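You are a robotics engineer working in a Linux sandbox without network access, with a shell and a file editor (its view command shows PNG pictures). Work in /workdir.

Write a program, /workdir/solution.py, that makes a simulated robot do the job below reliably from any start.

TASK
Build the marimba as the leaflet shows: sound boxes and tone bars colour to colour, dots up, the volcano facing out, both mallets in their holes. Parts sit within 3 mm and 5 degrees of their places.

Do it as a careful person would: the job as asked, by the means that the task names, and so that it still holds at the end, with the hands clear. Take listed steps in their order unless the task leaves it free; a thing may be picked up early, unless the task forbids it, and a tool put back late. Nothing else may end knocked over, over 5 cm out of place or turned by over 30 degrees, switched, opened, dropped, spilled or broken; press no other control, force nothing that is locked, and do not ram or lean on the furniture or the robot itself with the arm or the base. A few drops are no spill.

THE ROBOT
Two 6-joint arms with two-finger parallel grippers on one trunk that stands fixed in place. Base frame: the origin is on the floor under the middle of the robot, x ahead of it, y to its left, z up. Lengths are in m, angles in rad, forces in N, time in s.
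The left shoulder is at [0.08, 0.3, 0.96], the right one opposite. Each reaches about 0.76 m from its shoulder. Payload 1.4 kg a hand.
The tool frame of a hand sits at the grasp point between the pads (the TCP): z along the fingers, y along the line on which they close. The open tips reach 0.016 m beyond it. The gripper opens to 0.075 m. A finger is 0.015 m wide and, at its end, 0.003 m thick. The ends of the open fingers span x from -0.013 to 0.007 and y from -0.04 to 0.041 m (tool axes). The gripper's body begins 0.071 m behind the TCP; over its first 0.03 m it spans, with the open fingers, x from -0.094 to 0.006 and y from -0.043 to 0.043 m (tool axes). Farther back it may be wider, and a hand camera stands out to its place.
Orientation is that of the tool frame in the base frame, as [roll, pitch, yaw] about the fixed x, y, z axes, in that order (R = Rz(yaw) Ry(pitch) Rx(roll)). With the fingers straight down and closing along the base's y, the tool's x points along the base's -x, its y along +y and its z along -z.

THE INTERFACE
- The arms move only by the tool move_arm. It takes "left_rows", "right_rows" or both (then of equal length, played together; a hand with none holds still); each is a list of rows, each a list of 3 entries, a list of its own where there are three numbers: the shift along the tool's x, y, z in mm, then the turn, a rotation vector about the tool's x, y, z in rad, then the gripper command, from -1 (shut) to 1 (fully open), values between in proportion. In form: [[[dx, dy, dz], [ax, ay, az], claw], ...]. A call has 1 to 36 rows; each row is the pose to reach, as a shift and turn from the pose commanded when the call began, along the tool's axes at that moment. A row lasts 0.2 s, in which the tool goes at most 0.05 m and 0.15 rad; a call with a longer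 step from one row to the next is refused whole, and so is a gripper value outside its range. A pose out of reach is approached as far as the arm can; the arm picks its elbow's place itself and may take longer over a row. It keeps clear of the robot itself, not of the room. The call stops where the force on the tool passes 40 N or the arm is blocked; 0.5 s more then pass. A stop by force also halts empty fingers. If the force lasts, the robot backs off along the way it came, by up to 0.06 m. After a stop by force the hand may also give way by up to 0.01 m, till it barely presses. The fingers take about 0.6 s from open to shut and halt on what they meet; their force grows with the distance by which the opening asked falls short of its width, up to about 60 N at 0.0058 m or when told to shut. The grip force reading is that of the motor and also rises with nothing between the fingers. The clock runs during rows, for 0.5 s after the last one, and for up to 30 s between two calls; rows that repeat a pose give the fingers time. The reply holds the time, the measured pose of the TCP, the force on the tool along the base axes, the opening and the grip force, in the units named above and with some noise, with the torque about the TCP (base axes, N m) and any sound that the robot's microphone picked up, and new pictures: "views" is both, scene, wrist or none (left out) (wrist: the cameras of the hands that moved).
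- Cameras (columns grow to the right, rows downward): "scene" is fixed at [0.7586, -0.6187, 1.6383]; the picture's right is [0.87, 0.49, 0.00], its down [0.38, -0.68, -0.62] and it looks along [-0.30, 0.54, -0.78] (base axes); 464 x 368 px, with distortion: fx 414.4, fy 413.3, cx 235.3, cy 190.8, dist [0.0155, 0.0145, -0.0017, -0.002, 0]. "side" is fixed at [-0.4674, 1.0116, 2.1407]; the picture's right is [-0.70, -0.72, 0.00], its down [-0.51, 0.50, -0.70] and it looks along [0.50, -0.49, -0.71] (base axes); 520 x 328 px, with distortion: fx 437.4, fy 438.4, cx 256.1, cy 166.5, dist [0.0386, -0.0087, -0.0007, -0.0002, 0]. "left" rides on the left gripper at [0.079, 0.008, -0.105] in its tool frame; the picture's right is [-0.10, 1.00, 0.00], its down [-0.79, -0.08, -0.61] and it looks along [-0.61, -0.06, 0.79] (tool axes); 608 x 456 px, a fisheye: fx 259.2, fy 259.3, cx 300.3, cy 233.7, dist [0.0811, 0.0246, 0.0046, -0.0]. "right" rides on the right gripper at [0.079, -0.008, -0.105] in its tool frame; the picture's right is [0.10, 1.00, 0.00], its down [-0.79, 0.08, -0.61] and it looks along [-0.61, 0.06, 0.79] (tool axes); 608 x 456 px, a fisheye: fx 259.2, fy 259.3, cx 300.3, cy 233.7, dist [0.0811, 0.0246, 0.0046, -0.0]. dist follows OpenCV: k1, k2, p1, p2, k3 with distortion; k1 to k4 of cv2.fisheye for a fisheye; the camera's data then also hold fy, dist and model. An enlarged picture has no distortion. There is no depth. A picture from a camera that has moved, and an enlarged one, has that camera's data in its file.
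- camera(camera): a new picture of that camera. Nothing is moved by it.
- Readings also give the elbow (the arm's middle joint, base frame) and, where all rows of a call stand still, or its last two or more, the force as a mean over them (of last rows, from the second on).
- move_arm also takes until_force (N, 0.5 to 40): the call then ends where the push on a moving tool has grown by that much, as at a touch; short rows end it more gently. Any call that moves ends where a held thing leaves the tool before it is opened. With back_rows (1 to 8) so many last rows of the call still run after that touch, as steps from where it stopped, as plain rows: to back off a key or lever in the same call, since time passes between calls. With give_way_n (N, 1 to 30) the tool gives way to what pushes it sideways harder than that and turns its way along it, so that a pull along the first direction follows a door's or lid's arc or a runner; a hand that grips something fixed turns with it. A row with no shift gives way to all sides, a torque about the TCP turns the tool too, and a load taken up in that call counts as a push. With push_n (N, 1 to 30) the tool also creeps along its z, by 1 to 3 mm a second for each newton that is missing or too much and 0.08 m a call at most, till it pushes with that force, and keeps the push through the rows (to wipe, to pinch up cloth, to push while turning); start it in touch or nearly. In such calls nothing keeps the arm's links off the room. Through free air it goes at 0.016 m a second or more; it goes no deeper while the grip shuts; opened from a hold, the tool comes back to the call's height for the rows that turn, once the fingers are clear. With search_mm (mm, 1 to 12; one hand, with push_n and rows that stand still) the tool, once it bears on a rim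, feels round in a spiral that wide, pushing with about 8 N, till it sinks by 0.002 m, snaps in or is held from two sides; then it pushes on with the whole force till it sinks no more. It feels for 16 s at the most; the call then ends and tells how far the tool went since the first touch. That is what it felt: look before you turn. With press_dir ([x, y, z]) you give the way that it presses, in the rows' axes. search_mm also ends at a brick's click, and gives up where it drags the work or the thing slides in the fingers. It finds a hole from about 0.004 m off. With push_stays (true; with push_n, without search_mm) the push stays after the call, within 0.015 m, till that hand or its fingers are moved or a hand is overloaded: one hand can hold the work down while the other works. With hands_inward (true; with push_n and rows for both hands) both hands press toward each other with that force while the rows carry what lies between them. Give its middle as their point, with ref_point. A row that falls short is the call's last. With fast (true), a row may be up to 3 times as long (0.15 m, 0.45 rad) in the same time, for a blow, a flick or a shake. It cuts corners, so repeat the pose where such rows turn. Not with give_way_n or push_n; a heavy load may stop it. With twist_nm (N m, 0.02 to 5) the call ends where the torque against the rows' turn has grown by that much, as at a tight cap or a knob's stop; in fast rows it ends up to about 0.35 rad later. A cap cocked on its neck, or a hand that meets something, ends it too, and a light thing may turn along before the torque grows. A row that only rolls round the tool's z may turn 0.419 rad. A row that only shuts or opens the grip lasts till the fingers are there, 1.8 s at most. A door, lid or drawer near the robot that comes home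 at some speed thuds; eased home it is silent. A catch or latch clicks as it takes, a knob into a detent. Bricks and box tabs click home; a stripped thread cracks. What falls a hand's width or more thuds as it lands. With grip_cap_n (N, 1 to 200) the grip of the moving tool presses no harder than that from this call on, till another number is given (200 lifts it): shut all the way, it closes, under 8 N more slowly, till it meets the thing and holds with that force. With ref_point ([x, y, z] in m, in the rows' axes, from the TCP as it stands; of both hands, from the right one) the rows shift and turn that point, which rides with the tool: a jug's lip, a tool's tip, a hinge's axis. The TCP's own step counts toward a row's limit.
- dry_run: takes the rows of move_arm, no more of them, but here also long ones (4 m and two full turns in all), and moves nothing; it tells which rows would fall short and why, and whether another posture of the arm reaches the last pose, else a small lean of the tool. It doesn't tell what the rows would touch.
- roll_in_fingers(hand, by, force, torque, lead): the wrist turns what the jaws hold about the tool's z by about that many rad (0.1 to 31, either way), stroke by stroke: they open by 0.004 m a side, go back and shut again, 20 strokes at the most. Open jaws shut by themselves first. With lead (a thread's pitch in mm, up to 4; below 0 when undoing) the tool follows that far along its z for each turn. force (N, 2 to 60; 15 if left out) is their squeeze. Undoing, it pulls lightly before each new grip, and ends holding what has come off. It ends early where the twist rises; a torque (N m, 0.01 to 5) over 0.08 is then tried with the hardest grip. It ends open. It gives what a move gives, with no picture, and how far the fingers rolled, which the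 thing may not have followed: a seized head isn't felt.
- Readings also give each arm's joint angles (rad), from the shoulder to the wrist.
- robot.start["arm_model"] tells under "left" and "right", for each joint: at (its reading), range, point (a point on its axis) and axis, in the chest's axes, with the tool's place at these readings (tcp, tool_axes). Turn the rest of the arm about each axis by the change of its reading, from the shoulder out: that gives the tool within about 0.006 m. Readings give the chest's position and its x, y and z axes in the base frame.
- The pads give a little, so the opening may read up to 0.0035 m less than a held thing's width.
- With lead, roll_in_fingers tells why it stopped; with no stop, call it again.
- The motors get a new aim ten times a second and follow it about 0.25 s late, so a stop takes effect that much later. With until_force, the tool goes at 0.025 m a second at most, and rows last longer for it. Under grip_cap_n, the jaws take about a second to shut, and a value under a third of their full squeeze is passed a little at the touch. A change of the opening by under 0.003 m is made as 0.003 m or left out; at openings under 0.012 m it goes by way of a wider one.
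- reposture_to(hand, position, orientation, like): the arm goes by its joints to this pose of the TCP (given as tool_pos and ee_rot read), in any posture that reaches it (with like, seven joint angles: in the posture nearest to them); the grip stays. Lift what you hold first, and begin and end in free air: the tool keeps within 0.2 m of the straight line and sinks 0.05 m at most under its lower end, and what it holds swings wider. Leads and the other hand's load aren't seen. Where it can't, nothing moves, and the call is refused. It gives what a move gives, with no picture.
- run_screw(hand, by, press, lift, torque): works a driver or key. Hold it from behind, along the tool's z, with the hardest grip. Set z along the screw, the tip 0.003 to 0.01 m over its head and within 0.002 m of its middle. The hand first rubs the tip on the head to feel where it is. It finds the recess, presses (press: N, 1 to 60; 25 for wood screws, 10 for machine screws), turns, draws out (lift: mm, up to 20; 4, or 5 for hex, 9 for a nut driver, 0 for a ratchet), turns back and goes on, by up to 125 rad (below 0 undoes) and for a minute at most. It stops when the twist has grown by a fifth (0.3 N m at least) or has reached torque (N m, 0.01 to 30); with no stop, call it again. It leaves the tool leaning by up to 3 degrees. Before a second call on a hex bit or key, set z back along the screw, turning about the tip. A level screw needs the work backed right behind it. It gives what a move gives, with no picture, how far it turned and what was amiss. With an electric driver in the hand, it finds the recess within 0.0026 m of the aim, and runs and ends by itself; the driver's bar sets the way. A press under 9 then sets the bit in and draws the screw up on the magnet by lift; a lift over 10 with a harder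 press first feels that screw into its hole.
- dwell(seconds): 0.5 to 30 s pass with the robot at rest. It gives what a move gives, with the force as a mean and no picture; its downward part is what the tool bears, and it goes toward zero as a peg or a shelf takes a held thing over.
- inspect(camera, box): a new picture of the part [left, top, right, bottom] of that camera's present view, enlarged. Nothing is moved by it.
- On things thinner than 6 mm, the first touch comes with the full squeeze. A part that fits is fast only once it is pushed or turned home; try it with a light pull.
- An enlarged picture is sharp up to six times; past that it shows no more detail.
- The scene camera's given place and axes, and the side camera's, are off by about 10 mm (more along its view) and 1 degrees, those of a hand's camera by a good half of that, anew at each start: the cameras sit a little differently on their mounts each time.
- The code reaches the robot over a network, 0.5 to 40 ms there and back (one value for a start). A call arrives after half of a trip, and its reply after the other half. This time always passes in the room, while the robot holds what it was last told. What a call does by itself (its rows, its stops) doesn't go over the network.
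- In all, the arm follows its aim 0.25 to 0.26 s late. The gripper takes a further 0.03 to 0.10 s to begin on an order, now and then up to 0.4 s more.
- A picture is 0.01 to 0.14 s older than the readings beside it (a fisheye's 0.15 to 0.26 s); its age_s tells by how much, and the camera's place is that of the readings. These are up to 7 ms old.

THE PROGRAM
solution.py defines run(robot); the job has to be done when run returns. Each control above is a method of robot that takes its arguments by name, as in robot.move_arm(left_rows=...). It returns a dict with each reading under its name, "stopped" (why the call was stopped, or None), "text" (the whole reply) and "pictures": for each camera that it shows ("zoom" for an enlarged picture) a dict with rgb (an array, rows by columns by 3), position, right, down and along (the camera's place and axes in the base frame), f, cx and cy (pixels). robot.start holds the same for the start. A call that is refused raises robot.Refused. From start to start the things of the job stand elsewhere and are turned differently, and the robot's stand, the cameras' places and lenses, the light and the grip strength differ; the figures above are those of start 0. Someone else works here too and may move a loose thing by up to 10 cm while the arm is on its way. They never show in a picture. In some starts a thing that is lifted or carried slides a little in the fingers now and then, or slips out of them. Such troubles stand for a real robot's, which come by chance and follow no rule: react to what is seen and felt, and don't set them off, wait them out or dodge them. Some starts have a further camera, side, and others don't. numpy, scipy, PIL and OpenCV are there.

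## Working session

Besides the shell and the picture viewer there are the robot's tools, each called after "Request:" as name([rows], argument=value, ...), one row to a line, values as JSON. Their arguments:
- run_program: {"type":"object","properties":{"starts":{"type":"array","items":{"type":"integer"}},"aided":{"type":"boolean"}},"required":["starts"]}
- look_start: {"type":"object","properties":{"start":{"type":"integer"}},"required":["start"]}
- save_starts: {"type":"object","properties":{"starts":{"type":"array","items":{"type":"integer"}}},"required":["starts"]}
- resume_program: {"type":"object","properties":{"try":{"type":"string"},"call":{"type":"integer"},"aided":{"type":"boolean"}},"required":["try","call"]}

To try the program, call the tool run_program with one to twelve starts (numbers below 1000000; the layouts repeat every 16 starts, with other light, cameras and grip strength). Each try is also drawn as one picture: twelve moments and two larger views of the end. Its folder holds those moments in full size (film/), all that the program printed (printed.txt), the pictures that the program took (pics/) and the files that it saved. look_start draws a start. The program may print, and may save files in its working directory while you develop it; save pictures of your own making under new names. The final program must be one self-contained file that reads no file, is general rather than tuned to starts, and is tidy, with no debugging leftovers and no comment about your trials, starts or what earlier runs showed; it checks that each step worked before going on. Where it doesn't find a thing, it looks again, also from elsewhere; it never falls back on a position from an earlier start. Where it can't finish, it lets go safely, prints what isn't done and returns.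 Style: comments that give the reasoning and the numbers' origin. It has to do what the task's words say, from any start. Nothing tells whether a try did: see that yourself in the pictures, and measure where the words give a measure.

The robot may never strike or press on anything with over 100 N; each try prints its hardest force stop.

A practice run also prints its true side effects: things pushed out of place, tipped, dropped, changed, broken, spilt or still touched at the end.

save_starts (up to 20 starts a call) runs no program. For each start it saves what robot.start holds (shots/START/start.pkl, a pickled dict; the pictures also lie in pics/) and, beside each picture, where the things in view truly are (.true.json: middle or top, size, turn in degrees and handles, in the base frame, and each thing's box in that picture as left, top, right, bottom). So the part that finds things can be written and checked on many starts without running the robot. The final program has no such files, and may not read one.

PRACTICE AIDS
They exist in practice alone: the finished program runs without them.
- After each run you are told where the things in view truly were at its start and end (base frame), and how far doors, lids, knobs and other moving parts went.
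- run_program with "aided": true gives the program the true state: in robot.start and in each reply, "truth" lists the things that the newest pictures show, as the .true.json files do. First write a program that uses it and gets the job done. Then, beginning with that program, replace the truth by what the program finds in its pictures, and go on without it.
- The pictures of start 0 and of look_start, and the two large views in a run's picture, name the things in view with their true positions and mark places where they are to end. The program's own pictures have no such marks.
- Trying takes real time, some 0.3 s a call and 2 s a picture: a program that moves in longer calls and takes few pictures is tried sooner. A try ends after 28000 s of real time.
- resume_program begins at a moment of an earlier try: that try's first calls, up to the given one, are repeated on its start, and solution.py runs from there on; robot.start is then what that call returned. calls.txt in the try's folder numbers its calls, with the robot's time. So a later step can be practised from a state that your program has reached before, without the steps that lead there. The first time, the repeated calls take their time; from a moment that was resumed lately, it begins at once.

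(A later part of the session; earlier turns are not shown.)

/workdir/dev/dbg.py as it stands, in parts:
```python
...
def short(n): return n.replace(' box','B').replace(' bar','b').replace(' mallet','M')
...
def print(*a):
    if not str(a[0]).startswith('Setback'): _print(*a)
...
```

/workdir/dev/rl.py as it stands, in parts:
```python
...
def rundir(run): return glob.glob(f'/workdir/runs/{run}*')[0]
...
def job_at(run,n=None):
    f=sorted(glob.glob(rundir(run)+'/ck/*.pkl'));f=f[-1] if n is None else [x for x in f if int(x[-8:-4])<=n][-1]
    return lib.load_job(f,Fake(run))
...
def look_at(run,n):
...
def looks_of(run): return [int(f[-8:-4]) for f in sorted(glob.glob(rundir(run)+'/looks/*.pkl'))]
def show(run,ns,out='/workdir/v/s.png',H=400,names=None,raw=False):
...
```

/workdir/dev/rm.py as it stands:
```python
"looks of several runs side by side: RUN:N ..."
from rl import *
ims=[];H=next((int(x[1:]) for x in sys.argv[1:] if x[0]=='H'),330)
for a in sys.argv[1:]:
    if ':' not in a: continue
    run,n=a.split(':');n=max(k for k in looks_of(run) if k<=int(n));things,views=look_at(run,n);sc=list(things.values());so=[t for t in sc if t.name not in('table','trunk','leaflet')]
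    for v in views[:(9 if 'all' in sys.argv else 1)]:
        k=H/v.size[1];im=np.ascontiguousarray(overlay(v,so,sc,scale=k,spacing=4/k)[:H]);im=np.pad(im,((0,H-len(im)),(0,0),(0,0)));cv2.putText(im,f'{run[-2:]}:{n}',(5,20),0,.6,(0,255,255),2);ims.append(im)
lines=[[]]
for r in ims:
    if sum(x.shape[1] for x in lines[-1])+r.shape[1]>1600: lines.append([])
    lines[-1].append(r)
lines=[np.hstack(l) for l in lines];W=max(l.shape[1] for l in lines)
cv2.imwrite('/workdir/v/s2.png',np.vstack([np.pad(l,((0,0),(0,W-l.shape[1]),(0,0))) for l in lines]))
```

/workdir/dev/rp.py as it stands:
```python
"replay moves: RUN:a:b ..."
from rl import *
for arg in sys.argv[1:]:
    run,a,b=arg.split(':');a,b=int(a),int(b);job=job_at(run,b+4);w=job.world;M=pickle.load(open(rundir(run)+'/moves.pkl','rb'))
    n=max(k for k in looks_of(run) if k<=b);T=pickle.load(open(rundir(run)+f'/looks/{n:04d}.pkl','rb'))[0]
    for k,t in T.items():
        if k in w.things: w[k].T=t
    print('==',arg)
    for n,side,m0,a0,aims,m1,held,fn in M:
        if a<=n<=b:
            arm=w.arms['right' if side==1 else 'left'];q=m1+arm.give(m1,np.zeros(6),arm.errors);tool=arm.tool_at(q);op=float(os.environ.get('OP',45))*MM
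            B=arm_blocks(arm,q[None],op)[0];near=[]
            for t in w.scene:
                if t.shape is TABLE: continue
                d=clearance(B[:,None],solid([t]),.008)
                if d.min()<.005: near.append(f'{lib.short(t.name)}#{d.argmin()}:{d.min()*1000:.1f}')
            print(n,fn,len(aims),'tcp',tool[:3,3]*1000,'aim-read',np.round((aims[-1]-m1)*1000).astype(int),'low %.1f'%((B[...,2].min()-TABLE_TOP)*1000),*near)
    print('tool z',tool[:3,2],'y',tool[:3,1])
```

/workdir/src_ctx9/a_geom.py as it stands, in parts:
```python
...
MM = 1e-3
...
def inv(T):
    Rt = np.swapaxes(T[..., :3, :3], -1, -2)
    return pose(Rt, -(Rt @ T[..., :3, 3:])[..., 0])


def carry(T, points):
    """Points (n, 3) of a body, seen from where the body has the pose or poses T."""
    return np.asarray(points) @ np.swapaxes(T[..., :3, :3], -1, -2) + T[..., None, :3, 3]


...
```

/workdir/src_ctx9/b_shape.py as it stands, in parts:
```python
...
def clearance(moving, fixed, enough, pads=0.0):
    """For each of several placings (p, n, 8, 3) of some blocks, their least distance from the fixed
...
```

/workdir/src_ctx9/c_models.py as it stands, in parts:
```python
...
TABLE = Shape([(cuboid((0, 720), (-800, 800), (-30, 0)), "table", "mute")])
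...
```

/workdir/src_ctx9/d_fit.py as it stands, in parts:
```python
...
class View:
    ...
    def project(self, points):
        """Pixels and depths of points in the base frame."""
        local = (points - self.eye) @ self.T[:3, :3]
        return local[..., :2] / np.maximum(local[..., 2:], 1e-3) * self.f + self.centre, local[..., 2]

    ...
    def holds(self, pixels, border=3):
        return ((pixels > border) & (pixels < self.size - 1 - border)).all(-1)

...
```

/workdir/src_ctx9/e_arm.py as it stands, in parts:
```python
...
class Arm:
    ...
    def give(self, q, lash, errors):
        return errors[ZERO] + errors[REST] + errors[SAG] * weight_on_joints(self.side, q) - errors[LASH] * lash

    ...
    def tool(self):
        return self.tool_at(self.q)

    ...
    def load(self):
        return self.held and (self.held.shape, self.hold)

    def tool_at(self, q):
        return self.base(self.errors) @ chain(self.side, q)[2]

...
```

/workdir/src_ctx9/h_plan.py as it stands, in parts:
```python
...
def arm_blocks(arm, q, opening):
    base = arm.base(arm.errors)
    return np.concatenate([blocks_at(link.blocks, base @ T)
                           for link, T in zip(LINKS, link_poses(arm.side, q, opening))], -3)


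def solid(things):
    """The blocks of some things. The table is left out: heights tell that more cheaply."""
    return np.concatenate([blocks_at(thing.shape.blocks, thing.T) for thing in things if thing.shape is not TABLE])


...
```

View /workdir/v/s2.png

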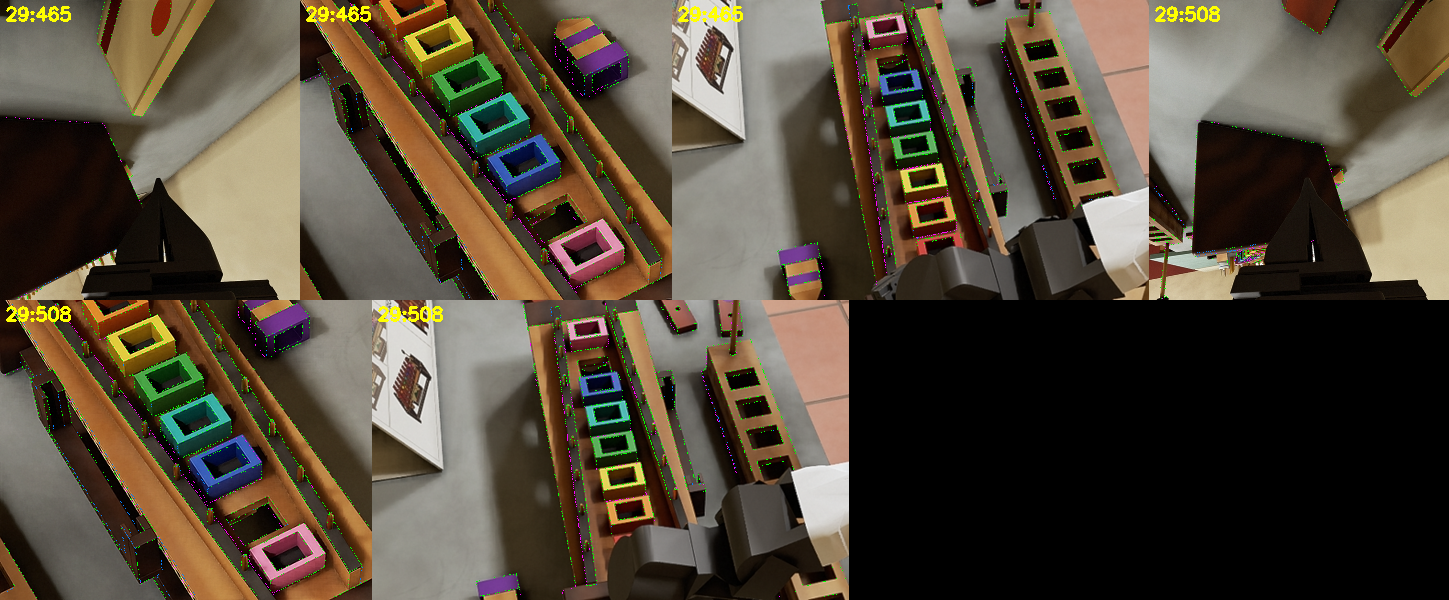

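```bash
cd /workdir; awk '{n=substr($1,2)+0} n>=308 && n<=335' runs/019_start28/log.txt | grep -v doubt | sed 's/eye \[[^]]*\]//' | cut -c1-190 | head -30;  awk '{n=substr($1,2)+0} n>=128 && n<=146' runs/019_start28/log.txt | sed 's/eye \[[^]]*\]//' | cut -c1-190 | head -30; cd dev; export OMP_NUM_THREADS=1; python rp.py 019_start28:311:322 | cut -c1-200;  python rm.py 019_start28:313 019_start28:315 019_start28:134 019_start28:140 019_start28:143 H300; python - <<'E'
from rl import *
w=job_at('019_start28',315).world;print(w['table'].T[:3,3],w['rack'].centre,w['teal box'].T)
E
```

```text
[310 t510 r1131] look r 3  frame 0.79/1064 0.1; purpleB 0.41/83 0.5; orangeB 0.70/216 0.9; stand 0.37/51 0.2 
[310 t510 r1131] put orange box [-0.8 -0.2  0.2] 0.6deg
[310 t510 r1132] DO | tealB R3.0h
[312 t519 r1144] look r 1  frame 0.73/35 0.6; tealB 0.93/140 1.1 
[319 t529 r1158] reached teal box miss 21.0 room 3.0 open 45 off(tool) [ 6.5 19.2 -0.2] q [0.55, 0.3, 2.6, 0.42, 1.71, -1.1]
[321 t533 r1164] SOUND heard: thud
[321 t533 r1164] SETBACK the fingers don't get round the teal box
[328 t553 r1196] look r 1  frame 0.66/458 0.5; rack 0.46/125 0.8; purpleb 0.46/66 1.5 SUS {'teal box'}
[330 t556 r1201] look r 1  frame 0.71/377 0.2; rack 0.44/266 0.7 SUS {'teal box'}
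[333 t567 r1217] look r 1  frame 0.89/426 0.2 SUS {'teal box'}
[333 t567 r1217] part 2 teal box 0.00 0.00 [ 316.1 -224.3  794. ]
[333 t567 r1217] part 4 teal box 0.00 0.00 [ 316.1 -224.3  794. ]
[333 t567 r1217] part 8 teal box 0.00 0.00 [ 316.1 -224.3  794. ]
[333 t567 r1217] part 16 teal box 0.00 0.00 [ 316.1 -224.3  794. ]
[333 t567 r1217] reviewed ['teal box'] near missing ['teal box']
[128 t222 r559] doubt purple box 0.24/76 colour 1.68
[128 t222 r559] look l 1  greenB 0.76/130 1.0; purpleB 0.24/76 0.4 
[129 t224 r561] reached green box miss 1.0 room 5.0 open 49 off(tool) [ 0.5 -0.9 -0. ] q [0.84, 0.59, 2.06, 0.58, 1.69, -0.97]
[130 t225 r564] closed 35.0/36.8
[132 t227 r569] doubt green box 0.43/108 colour 2.84
[132 t227 r569] doubt purple box 0.44/82 colour 2.50
[132 t227 r569] look l 1  greenB 0.43/108 1.3; purpleB 0.44/82 0.6 
[132 t227 r570] DO H
[134 t232 r580] doubt green box 0.21/77 colour -0.39
[134 t232 r580] look l 1  frame 0.70/248 0.5; greenB 0.21/77 0.2 SUS {'green box'}
[134 t232 r580] SETBACK the green box isn't where it should be
[138 t233 r586] in hand green box 0.698447672227707
[138 t233 r586] DO H
[140 t236 r595] doubt frame 0.53/183 colour 2.82
[140 t236 r595] doubt green box 0.32/87 colour -0.62
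[140 t236 r595] look l 1  frame 0.53/183 0.1; greenB 0.32/87 0.7 SUS {'green box'}
[140 t236 r595] SETBACK the green box isn't where it should be
[144 t237 r601] in hand green box 0.6458322823731841
[144 t237 r601] DO H
[146 t243 r613] doubt frame 0.50/278 colour 2.38
[146 t243 r613] doubt green box 0.47/75 colour 0.29
[146 t243 r613] look l 1  frame 0.50/278 0.2; greenB 0.47/75 0.2 
== 019_start28:311:322
311 follow 34 tcp [ 241.14 -254.79  808.  ] aim-read [  6  16  14 -18 -14 -11] low 54.8
313 follow 7 tcp [ 248.96 -257.41  786.64] aim-read [ -6  21  13 -23  18 -11] low 32.4 tealB#4:4.4
314 settle 3 tcp [ 249.37 -256.47  786.77] aim-read [ -3   1   0 -25   0  -2] low 32.5 tealB#4:4.5
315 settle 3 tcp [ 249.74 -256.57  786.89] aim-read [  0   0   0  -2   0 -11] low 32.7 tealB#4:4.7
316 follow 4 tcp [ 244.96 -259.18  781.89] aim-read [ 0 39  1 -3  2  0] low 28.4 tealB#4:1.6
317 follow 6 tcp [ 223.08 -272.93  759.83] aim-read [ -9  16  -2 -75  35 -12] low 4.8 tealB#0:-17.3
318 settle 3 tcp [ 224.46 -272.59  761.62] aim-read [  0   2 -37 -81  38 -20] low 6.5 tealB#0:-16.0
319 settle 3 tcp [ 224.53 -272.32  761.88] aim-read [ -2   0 -36 -83  39 -20] low 6.8 tealB#0:-15.9
320 grip 2 tcp [ 221.91 -272.89  762.05] aim-read [ 0  0 -1 -9  5 -2] low 6.7 tealB#0:-18.7
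321 follow 10 tcp [ 241.88 -255.32  809.79] aim-read [ 13 -25 -14  13  19  16] low 56.4
tool z [ 0.01 -0.2  -0.98] y [-1.   -0.08  0.01]
[0.23 0.   0.74] [ 0.33 -0.05  0.76] [[ 0.    1.    0.08  0.24]
 [-0.02  0.08 -1.   -0.28]
 [-1.   -0.    0.02  0.75]
 [ 0.    0.    0.    1.  ]]
```

View /workdir/v/s2.png

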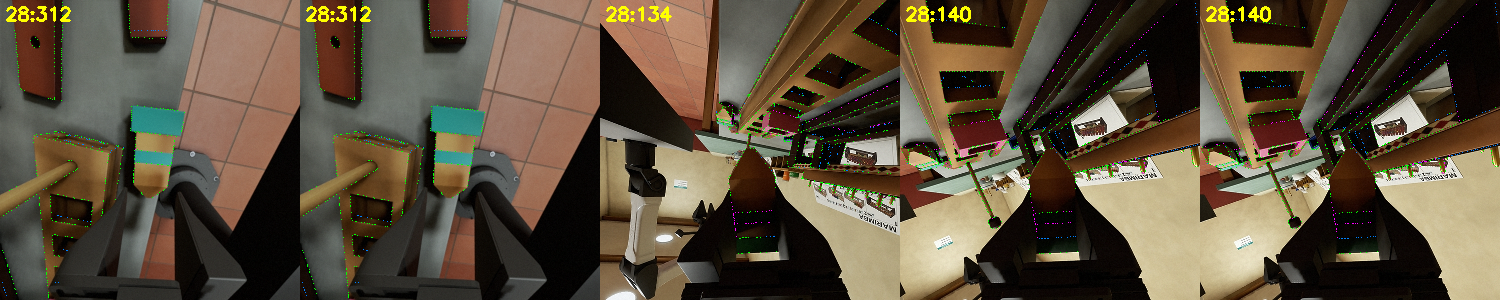

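```bash
cd /workdir/dev; export OMP_NUM_THREADS=1; cat > t1.py <<'E'
from rl import *
run='019_start28';job=job_at(run,322);w=job.world;M=pickle.load(open(rundir(run)+'/moves.pkl','rb'));T=pickle.load(open(rundir(run)+'/looks/0312.pkl','rb'))[0]
for k,t in T.items(): w[k].T=t
arm=w.arms['right']
for n,side,m0,a0,aims,m1,held,fn in M:
    if 316<=n<=319:
        for nm,m in (('read',m1),('aim',aims[-1])):
            q=m+arm.give(m,np.zeros(6),arm.errors);B=arm_blocks(arm,q[None],.045)[0];o=[]
            for t in w.scene:
                if t.shape is TABLE or t.name=='teal box': continue
                d=clearance(B[:,None],solid([t]),.03)
                if d.min()<.025: o.append(f'{t.name}#{d.argmin()}:{d.min()*1000:.1f}')
            print(n,nm,m,arm.tool_at(q)[:3,3]*1000,*o)
for n in ('first mallet','second mallet','rack'): print(n,w[n].T[:3,3],w[n].T[:3,2])
print(arm.errors[:6],w['trunk'].T[:3,3])
E
python t1.py; sed -n 75,148p ../src/c_models.py; ls ../runs/019_start28/film
```

```text
316 read [ 0.57  0.19  2.56  0.42  1.74 -1.11] [ 244.96 -259.18  781.89] rack#0:10.1 second mallet#2:20.1
316 aim [ 0.57  0.23  2.56  0.42  1.74 -1.11] [ 239.42 -263.2   775.52] rack#1:12.1 second mallet#2:24.1
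317 read [ 0.56  0.3   2.6   0.37  1.73 -1.1 ] [ 223.08 -272.93  759.83] rack#2:18.7
317 aim [ 0.55  0.31  2.6   0.29  1.76 -1.11] [ 239.55 -271.56  756.26] rack#2:6.0 second mallet#3:20.8
318 read [ 0.56  0.29  2.59  0.38  1.73 -1.1 ] [ 224.46 -272.59  761.62] rack#2:18.3
318 aim [ 0.56  0.3   2.55  0.3   1.77 -1.12] [ 257.79 -259.81  763.18] rack#1:-7.7 second mallet#2:12.0
319 read [ 0.56  0.29  2.59  0.38  1.73 -1.1 ] [ 224.53 -272.32  761.88] rack#2:18.3
319 aim [ 0.56  0.29  2.55  0.3   1.77 -1.12] [ 258.44 -259.92  763.79] rack#1:-8.0 second mallet#2:11.8
first mallet [0.56 0.46 0.74] [-0.87  0.5   0.05]
second mallet [ 0.31 -0.27  0.75] [-0.  0.  1.]
rack [ 0.33 -0.05  0.74] [0. 0. 1.]
[-0.    0.   -0.   -0.01 -0.02 -0.01] [-0.02  0.   -0.  ]


def box_shape(k):
    """The origin is in the middle, the collar and the mouth at the +z end."""
    top, colour = box_length(k) / 2, COLOURS[k]
    collar = frustum((15, 23, top - 20), (15, 23, top))
    body = frustum((2.3, 3.3, -top), (14, 18.4, 20 - top), (14, 18.4, top - 20))
    band, mouth = frustum((14.1, 18.5, top - 48), (14.1, 18.5, top - 36)), frustum((10.6, 14.8, top), (10.6, 14.8, top + 0.1))
    return Shape([(collar, colour), (body, "wood"), (band, colour), (mouth, "hole")], [collar, body[4:], body[:8]])


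def panel_pieces(middle=0):
    """The picture is on the -y side; middle is the height of the panel's middle."""
    def painted(outline, paint, style=""):
        return [(x, y, z + middle) for x, z in outline for y in (-4.1, -4)], paint, style

    return [(cuboid((-80, 80), (-4, 4), (middle - 31, middle + 31)), "cream"),
            painted(grid((-78, 78), (-24, -14.5)), "maroon"),
            painted([(-46.5, -11.5), (-12, 20.5), (-2.5, 20.5), (31.5, -11.5)], "pine"),
            painted([(7.5, -11.5), (28.5, 8), (49.5, -11.5)], "pine"),
            painted(lathe(41, 17.5, [(6, 0)])[:, :2], "red", "round")]


def stand_pieces():
    return [(cuboid((-49.5, 49.5), ys, zs), "wood")
            for ys, zs in (((-25, 25), (0, 6)), ((-17.3, -4.8), (6, 24.6)), ((4.8, 17.3), (6, 24.6)))]


def mallet_shape():
    """The origin is at the foot of the stick."""
    head = lathe(0, 0, [(8.5, 172), (12.8, 177), (12.8, 191), (7.5, 196)], 16)
    return Shape([(lathe(0, 0, [(3.9, 0), (3.9, 172)]), "stick", "round"), (head, "head", "round")],
                 [cuboid((-4, 4), (-4, 4), (0, 172)), cuboid((-12.5, 12.5), (-12.5, 12.5), (172, 196))])


def finger_shape(side):
    """Cross-sections (xs, ys, z) in the tool's frame with the jaws shut. What the hand's camera
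    can't see of a finger, its broad root, is only in the blocks, and so is some reserve."""
    def wedges(sections):
        rings = [grid(xs, ys, (z,)) * [1, side, 1] for xs, ys, z in sections]
        return [np.vstack(pair) for pair in zip(rings, rings[1:])]

    seen = wedges([((-4.6, 6), (-0.5, 3), FINGER_TIP), ((-28.7, 6), (0.9, 6.9), -12), ((-62, 6), (3, 23), -51),
                   ((-62, 6), (3.7, 25), -64)])
    blocks = wedges([((-5, 6.5), (0, 3.2), FINGER_TIP + 0.5), ((-30, 6.5), (0, 7.2), -12), ((-50, 6.5), (1, 16), -33),
                     ((-97, 6.5), (2, 23), -48), ((-97, 6.5), (3, 27), -66)])
    return Shape([(piece, "robot") for piece in seen], blocks)


def link_shape(*cuboids):
    return Shape([(cuboid(*spans), "robot", "mute") for spans in cuboids])


def seat(x, y, z):
    return shift(MM * np.array([x, y, z], float))


FRAME, RACK = frame_shape(), rack_shape()
BARS, BOXES = [bar_shape(k) for k in range(8)], [box_shape(k) for k in range(8)]
PANEL, MALLET = Shape(panel_pieces(), [panel_pieces()[0][0]]), mallet_shape()
STAND, STANDING_PANEL, IN_STAND = Shape(stand_pieces()), Shape(stand_pieces() + panel_pieces(41)), seat(0, 0, 41)
LEAFLET = Shape([([(x, y + dy, z) for x in (-210, 210) for y, z in ((0, 0), (149, 265)) for dy in (0, 2)], "paper")],
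                [[(x, y, z) for x in (-210, 210) for z, ys in ((0, (-1, 180)), (265, (148, 180))) for y in ys]])
TABLE = Shape([(cuboid((0, 720), (-800, 800), (-30, 0)), "table", "mute")])
FINGERS = [finger_shape(side) for side in (-1, 1)]
# The hand is its plate, its round motor (two crossed blocks), the camera and the camera's stalk.
HAND = link_shape(((-94, 6), (-43, 43), (-87, -64)), ((-73, -15), (-18, 18), (-200, -87)),
                  ((-62, -26), (-29, 29), (-200, -87)), ((-85, -72), (-17, 17), (-109, -87)),
                  ((73, 101), (-22, 22), (-133, -103)), ((-15, 73), (-8, 8), (-124, -112)))
WRIST = link_shape(((-30, 30), (-36, 36), (44, 104)), ((30, 100), (-28, 28), (-28, 28)), ((0, 70), (-32, 32), (20, 74)))
FOREARM_LINK = link_shape(((-34, 34), (-38, 38), (-34, 34)), ((-90, -30), (-28, 28), (0, 230)))
UPPER_LINK = link_shape(((-30, 30), (-36, 36), (125, 264)))
TRUNK = link_shape(((-81, 162), (-433, 433), (805, 858)), ((-80, -20), (-30, 30), (858, 1500)),
                   ((12, 123), (247, 353), (858, 995)), ((12, 123), (-353, -247), (858, 995)))
00_0s.png
01_30s.png
02_70s.png
03_133s.png
04_200s.png
05_250s.png
06_371s.png
07_465s.png
08_650s.png
09_805s.png
10_1054s.png
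11_1160s.png
```

```bash
cd /workdir; grep -E "reached|SETBACK|nudged|DO |afresh|SOUND" runs/019_start30/log.txt | awk '{n=substr($1,2)+0} n>=255' | sed 's/ r[0-9]*\]//' | cut -c1-170 | head -80; cd dev; export OMP_NUM_THREADS=1; python rm.py 019_start30:632 019_start30:660 019_start30:714 019_start30:770 019_start30:790 019_start30:487 019_start30:262 H300
```

```text
[258 t429 DO | drag orangeB R(0,52)
[260 t437 afresh right False
[267 t443 afresh right False
[267 t443 SETBACK the right arm was stopped: out of reach
[281 t480 DO | drag orangeB R(0,68)
[288 t494 afresh right False
[288 t494 SETBACK the right arm was stopped: out of reach
[301 t532 DO | drag orangeB L(0,52)
[304 t545 afresh left False
[304 t545 SETBACK the left arm was stopped: out of reach
[304 t545 DO | drag orangeB L(0,52)
[322 t572 nudged orange box went [-3.4 18.9 -4.1] -0deg planned [-0.1 41.7 -0.1] -2deg
[322 t572 DO | push rack R(26,-0)
[339 t631 nudged rack went [38.  3.  0.] -2deg planned [23.4 -0.8  0. ] -2deg
[353 t657 DO | orangeB R2.7h
[365 t679 reached orange box miss 1.4 room 3.0 open 45 off(tool) [-0.6 -0.4 -0.8] q [1.23, 1.06, 1.1, 0.65, 1.45, -0.29]
[368 t683 DO H
[376 t704 reached orange box miss 0.6 room 5.0 open 48 off(tool) [0.2 0.1 0.6] q [1.08, 0.09, 2.49, -0.46, 2.35, 1.59]
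[381 t712 DO p0.6
[405 t737 DO | tealB R2.3h
[411 t755 reached teal box miss 1.4 room 3.7 open 49 off(tool) [-1.2 -0.5 -0.5] q [1.16, 0.88, 1.46, 0.82, 1.56, -0.25]
[414 t758 DO H
[423 t779 reached teal box miss 0.6 room 5.0 open 48 off(tool) [-0.4 -0.4 -0. ] q [1.28, 0.37, 1.98, -0.04, 2.59, 1.52]
[428 t787 DO p0.3
[450 t809 DO | blueB L2.4
[456 t821 reached blue box miss 1.3 room 5.0 open 64 off(tool) [ 0.2 -0.5 -1. ] q [-1.04, 0.92, 1.63, 0.59, 0.92, 1.56]
[459 t824 DO p1.8
[479 t850 DO | purpleB L2.0
[488 t869 reached purple box miss 0.5 room 3.1 open 42 off(tool) [ 0.2 -0.3 -0.1] q [-0.02, 0.78, 1.59, 1.01, 1.59, 0.88]
[491 t874 afresh left False
[491 t874 SETBACK the left arm was stopped: stopped in row 6 (left hand): the held thing left the tool; the commanded pose is now the measured one
[501 t892 DO | purpleB L2.6
[507 t902 reached purple box miss 0.5 room 5.0 open 48 off(tool) [-0.3 -0.2 -0.2] q [-0.27, 0.58, 2.0, 0.44, 1.18, 0.44]
[510 t906 DO p2.0
[532 t928 DO | push frame L(98,41)
[552 t981 nudged frame went [2.2 1.4 0. ] -0deg planned [88.9 45.1  0. ] 6deg
[552 t981 SETBACK the frame hardly moved
[552 t981 DO | drag pinkB R(-3,-86)
[576 t1049 nudged pink box went [  0.2 -83.3   0. ] -3deg planned [ -1.7 -68.5   0. ] 1deg
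[576 t1049 DO | push frame R(86,-1)
[600 t1107 nudged frame went [ 2.  -0.8  0. ] 1deg planned [56.1  8.4  0. ] 9deg
[600 t1107 SETBACK the frame hardly moved
[600 t1107 DO | push frame R(86,0)
[624 t1164 nudged frame went [50.8  2.6  0. ] 13deg planned [49.5  8.5  0. ] 10deg
[624 t1164 DO | pinkB R6.1h
[636 t1183 reached pink box miss 15.8 room 1.6 open 45 off(tool) [ -2.  -10.1 -11.9] q [0.5, 0.76, 1.62, 0.73, 1.05, -1.15]
[638 t1186 SETBACK the fingers don't get round the pink box
[651 t1224 DO | pinkB R7.0hh
[664 t1248 reached pink box miss 13.7 room 1.5 open 51 off(tool) [  0.7   7.4 -11.1] q [0.31, 0.77, 1.73, 0.77, 1.22, 1.77]
[666 t1251 SETBACK the fingers don't get round the pink box
[679 t1288 DO | pinkB R7.0h
[691 t1308 reached pink box miss 15.0 room 1.5 open 42 off(tool) [ -0.3  -8.6 -12.2] q [0.56, 0.8, 1.53, 0.82, 1.21, -1.05]
[693 t1311 SETBACK the fingers don't get round the pink box
[706 t1350 DO | pinkB R8.6h
[718 t1370 reached pink box miss 16.0 room 1.5 open 42 off(tool) [ -0.  -10.  -12.3] q [0.56, 0.8, 1.53, 0.82, 1.21, -1.06]
[720 t1373 SETBACK the fingers don't get round the pink box
[733 t1412 DO | drag pinkB L(26,-28)
[752 t1445 nudged pink box went [ 23.1 -24.1   0. ] -0deg planned [ 21.2 -22.6   0. ] -0deg
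[752 t1445 DO | pinkB L2.6h
[759 t1455 reached pink box miss 0.7 room 3.9 open 49 off(tool) [ 0.4 -0.3  0. ] q [0.86, 1.07, 1.08, 0.85, 1.43, -0.69]
[762 t1459 DO H
[774 t1478 reached pink box miss 5.7 room 5.0 open 48 off(tool) [-3.3  0.4 -4.7] q [0.2, 0.54, 1.66, 0.98, 0.87, 0.42]
[776 t1481 SETBACK the fingers don't get round the pink box
[780 t1482 DO H
[794 t1513 reached pink box miss 7.7 room 5.0 open 48 off(tool) [ 6.1  2.8 -3.7] q [0.76, 0.26, 2.34, -0.5, 0.92, -1.86]
[796 t1516 SETBACK the fingers don't get round the pink box
[799 t1517 DO H
[813 t1549 reached pink box miss 7.8 room 5.0 open 48 off(tool) [ 3.4  3.  -6.2] q [0.05, 0.64, 1.78, 0.8, 0.75, 1.78]
[815 t1552 SETBACK the fingers don't get round the pink box
[818 t1553 DO H
[831 t1580 reached pink box miss 7.3 room 5.0 open 48 off(tool) [-6.5 -0.5 -3.2] q [0.44, 0.29, 2.08, 0.12, 1.07, 0.87]
[833 t1584 SETBACK the fingers don't get round the pink box
```

View /workdir/v/s2.png

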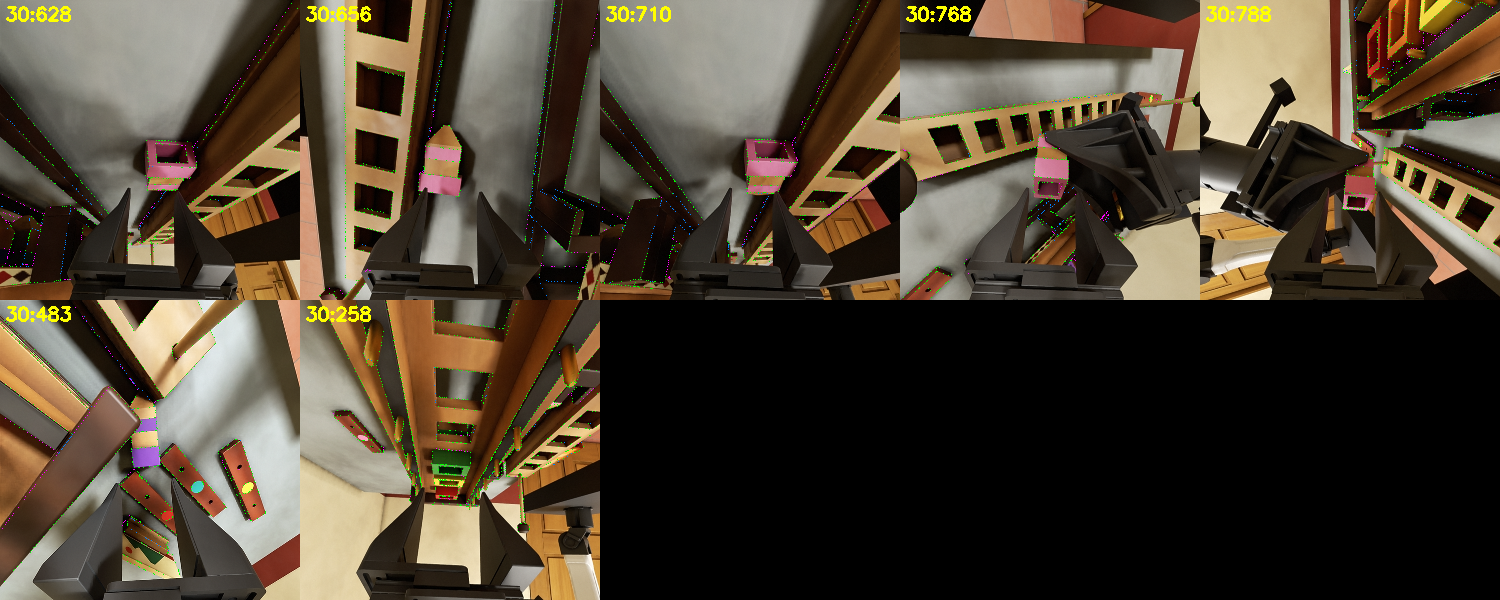

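```bash
cd /workdir/dev; export OMP_NUM_THREADS=1; cat > t2.py <<'E'
"rack/frame surface points in the tool's frame at a blocked pose"
from rl import *
def go(run,n0,ns,op):
    job=job_at(run,ns[-1]+3);w=job.world;M=pickle.load(open(rundir(run)+'/moves.pkl','rb'));n=max(k for k in looks_of(run) if k<=n0);T=pickle.load(open(rundir(run)+f'/looks/{n:04d}.pkl','rb'))[0]
    for k,t in T.items():
        if k in w.things: w[k].T=t
    for n,side,m0,a0,aims,m1,held,fn in M:
        if n in ns:
            arm=w.arms['right' if side==1 else 'left'];q=m1+arm.give(m1,np.zeros(6),arm.errors);tool=arm.tool_at(q);B=arm_blocks(arm,q[None],op*MM)[0];o=[]
            for t in w.scene:
                if t.shape is TABLE: continue
                d=clearance(B[:,None],solid([t]),.03)
                if d.min()<.025: o.append(f'{lib.short(t.name)}:'+','.join(f'#{k}={d[k]*1000:.0f}' for k in np.argsort(d)[:3] if d[k]<.025))
            print(run[-2:],n,fn,'lag',np.round((aims[-1]-m1)*1000).astype(int),'tcp',np.round(tool[:3,3]*1000),*o)
            if n==ns[-1]:
                R=inv(tool)@w['rack'].T;print('  tool axes',tool[:3,:3].T.round(2).tolist())
                for y in (-30,30):
                    a,b=carry(R,MM*np.array([[-240,y,49],[240,y,49]]))*1000;k=np.array([(x-a[0])/(b[0]-a[0]) for x in (0,-50,-97)]);print('  top edge',y,(a+k[:,None]*(b-a)).round(0).tolist(),k.round(2))
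go('019_start28',312,[316,317,319],45)
go('019_start30',630,[632,633,634,636],45)
go('019_start30',658,[660,661,662,664],51)
go('019_start30',685,[688,689,691],42)
E
python t2.py
```

```text
28 316 follow lag [ 0 39  1 -3  2  0] tcp [ 245. -259.  782.] rack:#0=10,#1=12,#2=19 tealB:#4=2,#0=7,#5=25 secondM:#2=20,#3=23,#8=23
28 317 follow lag [ -9  16  -2 -75  35 -12] tcp [ 223. -273.  760.] rack:#2=19,#3=20,#1=21 tealB:#0=-17,#1=-2,#2=19
28 319 settle lag [ -2   0 -36 -83  39 -20] tcp [ 225. -272.  762.] rack:#2=18,#3=19,#1=20 tealB:#0=-16,#1=0,#2=21
  tool axes [[0.09, -0.97, 0.21], [-0.99, -0.07, 0.07], [-0.06, -0.22, -0.97]]
  top edge -30 [[0.0, -59.0, -32.0], [-50.0, -65.0, -44.0], [-97.0, -71.0, -55.0]] [0.95 0.84 0.74]
  top edge 30 [[0.0, -119.0, -37.0], [-50.0, -126.0, -48.0], [-97.0, -132.0, -59.0]] [0.93 0.82 0.72]
30 632 settle lag [ 21  -1  26  -8 -20   0] tcp [380. -67. 807.] frame:#3=11,#2=14,#8=17 rack:#4=20 pinkB:#0=22
30 633 follow lag [ 6 18 22 -3  0  0] tcp [385. -68. 804.] frame:#3=6,#2=9,#8=12 rack:#4=24 pinkB:#0=19,#4=23
30 634 follow lag [ 27  29  58 -59  17  21] tcp [378. -65. 780.] frame:#3=10,#8=15,#2=16 rack:#4=14,#5=16,#6=22 pinkB:#4=-0,#0=11,#1=16
30 636 settle lag [27 37 26  6 -1  0] tcp [377. -65. 779.] frame:#3=8,#8=12,#2=15 rack:#4=14,#5=16,#6=24 pinkB:#4=-0,#0=9,#1=15
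  tool axes [[0.04, -0.89, -0.46], [-0.98, -0.12, 0.16], [-0.2, 0.44, -0.87]]
  top edge -30 [[0.0, 104.0, 7.0], [-50.0, 95.0, 32.0], [-97.0, 86.0, 55.0]] [0.68 0.57 0.46]
  top edge 30 [[0.0, 45.0, -4.0], [-50.0, 36.0, 21.0], [-97.0, 27.0, 44.0]] [0.67 0.56 0.45]
30 660 settle lag [17  0 18  3  0  0] tcp [383. -89. 810.] frame:#7=10,#6=12,#15=16 rack:#0=23
30 661 follow lag [ 5 19 21 -2  0  0] tcp [388. -90. 808.] frame:#7=7,#6=8,#15=13 pinkB:#4=24
30 662 follow lag [ 25  28  58 -61  25  26] tcp [378. -89. 781.] frame:#7=14,#15=14,#6=18 rack:#0=13,#1=16,#2=17 pinkB:#0=0,#4=12,#5=18
30 664 settle lag [ 25  33  27  -4  31 -12] tcp [376. -89. 780.] frame:#15=9,#7=12,#6=18 rack:#0=11,#1=14,#2=17 pinkB:#0=0,#4=9,#5=16
  tool axes [[-0.06, 0.95, 0.31], [0.98, 0.12, -0.18], [-0.2, 0.29, -0.94]]
  top edge -30 [[0.0, -103.0, 9.0], [-50.0, -111.0, -6.0], [-97.0, -119.0, -19.0]] [0.73 0.84 0.95]
  top edge 30 [[0.0, -44.0, -2.0], [-50.0, -52.0, -17.0], [-97.0, -60.0, -31.0]] [0.72 0.83 0.93]
30 688 follow lag [ 9 22 26 -6 -1  1] tcp [385. -64. 807.] frame:#3=6,#2=9,#8=12 pinkB:#0=23
30 689 follow lag [ 27  31  53 -57  15  21] tcp [375. -63. 780.] frame:#3=13,#8=16,#2=19 rack:#4=13,#5=15 pinkB:#4=0,#0=8,#1=18
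30 691 settle lag [27 39 23  4  0  0] tcp [375. -63. 779.] frame:#3=12,#8=14,#2=19 rack:#4=13,#5=16 pinkB:#4=0,#0=8,#1=17
  tool axes [[0.02, -0.95, -0.3], [-0.98, -0.07, 0.16], [-0.18, 0.29, -0.94]]
  top edge -30 [[0.0, 101.0, 7.0], [-50.0, 95.0, 22.0], [-97.0, 89.0, 36.0]] [0.67 0.56 0.46]
  top edge 30 [[0.0, 42.0, -3.0], [-50.0, 36.0, 12.0], [-97.0, 30.0, 26.0]] [0.66 0.55 0.45]
```

```bash
cd /workdir/dev; export OMP_NUM_THREADS=1; cat > t3.py <<'E'
from rl import *
def go(run,a,b):
    job=job_at(run,b+3);w=job.world;M=pickle.load(open(rundir(run)+'/moves.pkl','rb'))
    for n,side,m0,a0,aims,m1,held,fn in M:
        if a<=n<=b:
            arm=w.arms['right' if side==1 else 'left'];tp=lambda m:np.round(arm.tool_at(m+arm.give(m,np.zeros(6),arm.errors))[:3,3]*1000)
            r=lambda x:np.round(x*1000).astype(int)
            print(n,fn,len(aims),'moved',r(m1-m0),'asked',r(aims[-1]-m0),'tcp',tp(m1),'aim',tp(aims[-1]))
for a in sys.argv[1:]:
    run,a,b=a.split(':');go(run,int(a),int(b));print()
E
python t3.py 019_start30:627:636 019_start28:313:319 019_start30:769:774 019_start30:789:794
```

```text
627 follow 8 moved [ 23  43  31 -90   0  24] asked [  48   63   82 -131   18   52] tcp [383. -77. 797.] aim [366. -77. 778.]
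629 follow 6 moved [ 16   0   7 -35   0  13] asked [ 41   0  61 -79  17  41] tcp [383. -69. 796.] aim [370. -68. 784.]
630 settle 3 moved [  1   1 -13  49  -2   0] asked [25  0  0 48  0 26] tcp [377. -72. 799.] aim [367. -66. 796.]
631 settle 3 moved [  2   0 -15   1  -3  -2] asked [ 24   0   0 -35 -23   0] tcp [381. -68. 802.] aim [377. -56. 800.]
632 settle 3 moved [  3   1 -26  41   0   0] asked [ 23   0   0  33 -20   0] tcp [380. -67. 807.] aim [367. -61. 803.]
633 follow 4 moved [ -6  21 -22   3   0   0] asked [ 0 39  0  0  0  0] tcp [385. -68. 804.] aim [375. -70. 792.]
634 follow 9 moved [  17   16   81 -124    7   28] asked [  43   46  139 -183   23   49] tcp [378. -65. 780.] aim [360. -66. 756.]
635 settle 3 moved [  0  18 -32  38   0   0] asked [26 54  0 40  0  0] tcp [377. -65. 779.] aim [355. -66. 760.]
636 settle 3 moved [  0  15 -26  30   1   0] asked [27 52  0 36  0  0] tcp [377. -65. 779.] aim [355. -65. 760.]

313 follow 7 moved [ -26   61   49 -158    6  -21] asked [ -32   82   61 -181   24  -32] tcp [ 249. -257.  787.] aim [ 248. -263.  782.]
314 settle 3 moved [ 3 -1  0 -2  0  2] asked [  0   0   0 -27   0   0] tcp [ 249. -256.  787.] aim [ 254. -254.  786.]
315 settle 3 moved [  0   0   0   2   0 -14] asked [  0   0   0   0   0 -25] tcp [ 250. -257.  787.] aim [ 250. -256.  787.]
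316 follow 4 moved [ 0 31 -1  3 -2  0] asked [ 0 71  0  0  0  0] tcp [ 245. -259.  782.] aim [ 239. -263.  776.]
317 follow 6 moved [-14 102  41 -54 -14  12] asked [ -24  118   38 -129   21    0] tcp [ 223. -273.  760.] aim [ 240. -272.  756.]
318 settle 3 moved [ 0 -2 -9 14  2 -2] asked [  0   0 -46 -67  40 -22] tcp [ 224. -273.  762.] aim [ 258. -260.  763.]
319 settle 3 moved [ 2  0 -1  2  1  0] asked [  0   0 -37 -80  40 -20] tcp [ 225. -272.  762.] aim [ 258. -260.  764.]

769 settle 3 moved [ -5   1 -19  65   0 -26] asked [  0   0   0  74  22 -40] tcp [ 354. -124.  923.] aim [ 347. -126.  917.]
770 settle 3 moved [ -4   1 -27  30  16 -12] asked [  0   0   0  31  41 -20] tcp [ 356. -127.  927.] aim [ 348. -130.  919.]
771 settle 3 moved [ -3   1 -30  35  12 -12] asked [  0   0   0  38  39 -20] tcp [ 358. -129.  932.] aim [ 349. -133.  924.]
772 follow 8 moved [  33   -2   91 -166  -25   69] asked [  53    0  151 -210  -39   98] tcp [ 359. -113.  913.] aim [ 347. -105.  901.]
773 settle 3 moved [ 4 23 -1  3  0  0] asked [22 36 43  0  0  0] tcp [ 357. -112.  905.] aim [ 341. -109.  893.]
774 settle 3 moved [ 0  1  0 28 -1  0] asked [20  0 34 39  0  0] tcp [ 352. -113.  906.] aim [ 337. -109.  901.]

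789 settle 3 moved [ 2 -1 -1 42 -1 -5] asked [28  0  0 61  0  0] tcp [338.  57. 940.] aim [326.  63. 935.]
790 settle 3 moved [  2   0  -1   3 -16   0] asked [ 25   0   0   0 -28   0] tcp [334.  59. 940.] aim [324.  66. 941.]
791 settle 3 moved [  0   0   0   0  -2 -21] asked [ 22   0   0   0   0 -27] tcp [334.  59. 941.] aim [326.  66. 941.]
792 follow 6 moved [ 35  64 -45 -61  51  40] asked [  67   87  -46 -107   86   75] tcp [342.  77. 939.] aim [338.  86. 936.]
793 settle 3 moved [ -1   0  -1  45 -14  -4] asked [ 24   0   0  54 -25  18] tcp [337.  75. 931.] aim [325.  82. 928.]
794 settle 3 moved [ 0  0  0 -7  0  0] asked [ 25   0   0 -38   0   0] tcp [338.  75. 932.] aim [330.  85. 938.]
```

```bash
cd /workdir; grep -E "part |reviewed" runs/019_start31/log.txt | head -14 | cut -c1-150; sed -n 268,305p src/g_world.py; cd dev; export OMP_NUM_THREADS=1; python - <<'E'
from rl import *
run='019_start31';ns=[n for n in looks_of(run) if 100<n<148];P=np.array([.219,-.304,.746]);w=job_at(run,147).world;print(w['frame'].centre,w['table'].T[:3,3],w['green bar'].centre,w['rack'].centre)
P=P+w['green bar'].centre-[.287,-.316,.746];sel=[]
for n in ns:
    th,vs=look_at(run,n);px,d=vs[0].project(P)
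    if vs[0].holds(px,10) and d>0: sel.append(n)
print(sel);show(run,sel,H=300)
E
```

```text
[52 t76 r262] part 4 purple bar -0.63 0.18 [250.  325.4 755. ]
[52 t76 r264] part 4 pink bar 1.98 0.16 [208.3 464.7 940.1]
[52 t76 r268] part 4 yellow bar 5.28 0.80 [324.8 477.2 746.1]
[52 t76 r271] part 8 purple bar -0.63 0.18 [250.  325.4 755. ]
[52 t76 r275] part 8 pink bar 1.91 0.29 [320.5 663.9 879. ]
[99 t172 r440] part 2 green bar 4.38 0.69 [ 290.6 -313.7  746.1]
[99 t172 r440] part 2 purple bar 0.00 0.00 [193.6 377.5 764. ]
[99 t172 r440] part 2 pink bar 0.00 0.00 [ 589.4 -413.8  935.8]
[99 t172 r441] part 4 purple bar 0.00 0.00 [248.6 365.  863.5]
[99 t172 r441] part 4 pink bar 1.58 0.26 [246.7 499.6 918.3]
[99 t172 r442] part 8 purple bar 0.00 0.00 [ 254.4 -362.5  915. ]
[99 t172 r443] part 8 pink bar 1.78 0.30 [306.7 649.6 895. ]
[99 t172 r444] part 16 purple bar 2.79 0.35 [ 704.3 -286.6  782.2]
[99 t172 r446] part 16 pink bar 2.91 0.33 [ 703.5 -282.9  783.4]
        """Learn an arm's errors from its pictures of the frame, those that show the most of it first."""
        frame, left = self["frame"], self.by_frame_seen(views)
        for view in left + left:
            if view in left:
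                freedoms = [self.freedom_of(view)]
                if norm(freedoms[0].basis[3:]).max() > 0.012:
                    fit_roughly([view], [frame], self.scene, freedoms, 1500, 10)
                fit([view], [frame], self.scene, freedoms)
                covariance = fit_finely([view], [frame], self.scene, freedoms, (3, 2))
                agreement, count = match([view], frame, self.scene)
                if agreement > GOOD_MATCH and count > 40:
                    arm.learn(freedoms[0].moved, covariance)
                    left.remove(view)
        if len(left) > len(views) - 3:
            raise Setback(f"the {arm.name} hand's camera can't be matched to the frame")
        for view in left:
            self.freedom_of(view)
        return views

    def find_fingers(self, arm, view):
        """The fingers in a hand camera's picture tell how that camera sits on the hand."""
        freedom = self.freedom_of(view, on_hand=True)
        covariance = fit([view], view.riders[:2], self.scene, [freedom])
        TRACE('fingers', view, freedom.basis @ freedom.moved, [match([view], finger, self.scene) for finger in view.riders[:2]])
        if min(match([view], finger, self.scene)[0] for finger in view.riders[:2]) > GOOD_MATCH:
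            arm.learn(freedom.moved, covariance)

    def find_furniture(self, views):
        """The table begins where a third of a line across the room is grey."""
        evidence, xs = Evidence(views, self.scene), np.arange(0.14, 0.45, 0.005)
        points = grid(xs, np.arange(-0.55, 0.55, 0.01), [TABLE_TOP])
        votes = [evidence.read(chart, points.T, PAINT["table"], rivals=[PAINT["unknown"]])[:2] for chart in evidence.charts]
        line, gain = (np.concatenate(column) for column in zip(*votes))
        line = line * len(xs) // len(points)
        self["table"].T[0, 3] = xs[np.argmax(np.bincount(line, gain >= 0, len(xs)) > np.bincount(line, None, len(xs)) / 3)]
        facing_robot = np.arange(-135, -44, 7.5) * DEG
        for name, shape, step, poses in (
                ("leaflet", LEAFLET, 0.015, flat_poses(np.arange(0.5, 0.95, 0.03), np.arange(-0.6, 0.6, 0.03), facing_robot)),
[0.47 0.06 0.82] [0.23 0.   0.74] [ 0.29 -0.31  0.75] [0.28 0.06 0.76]
[116, 122, 131, 139, 141, 147]
```

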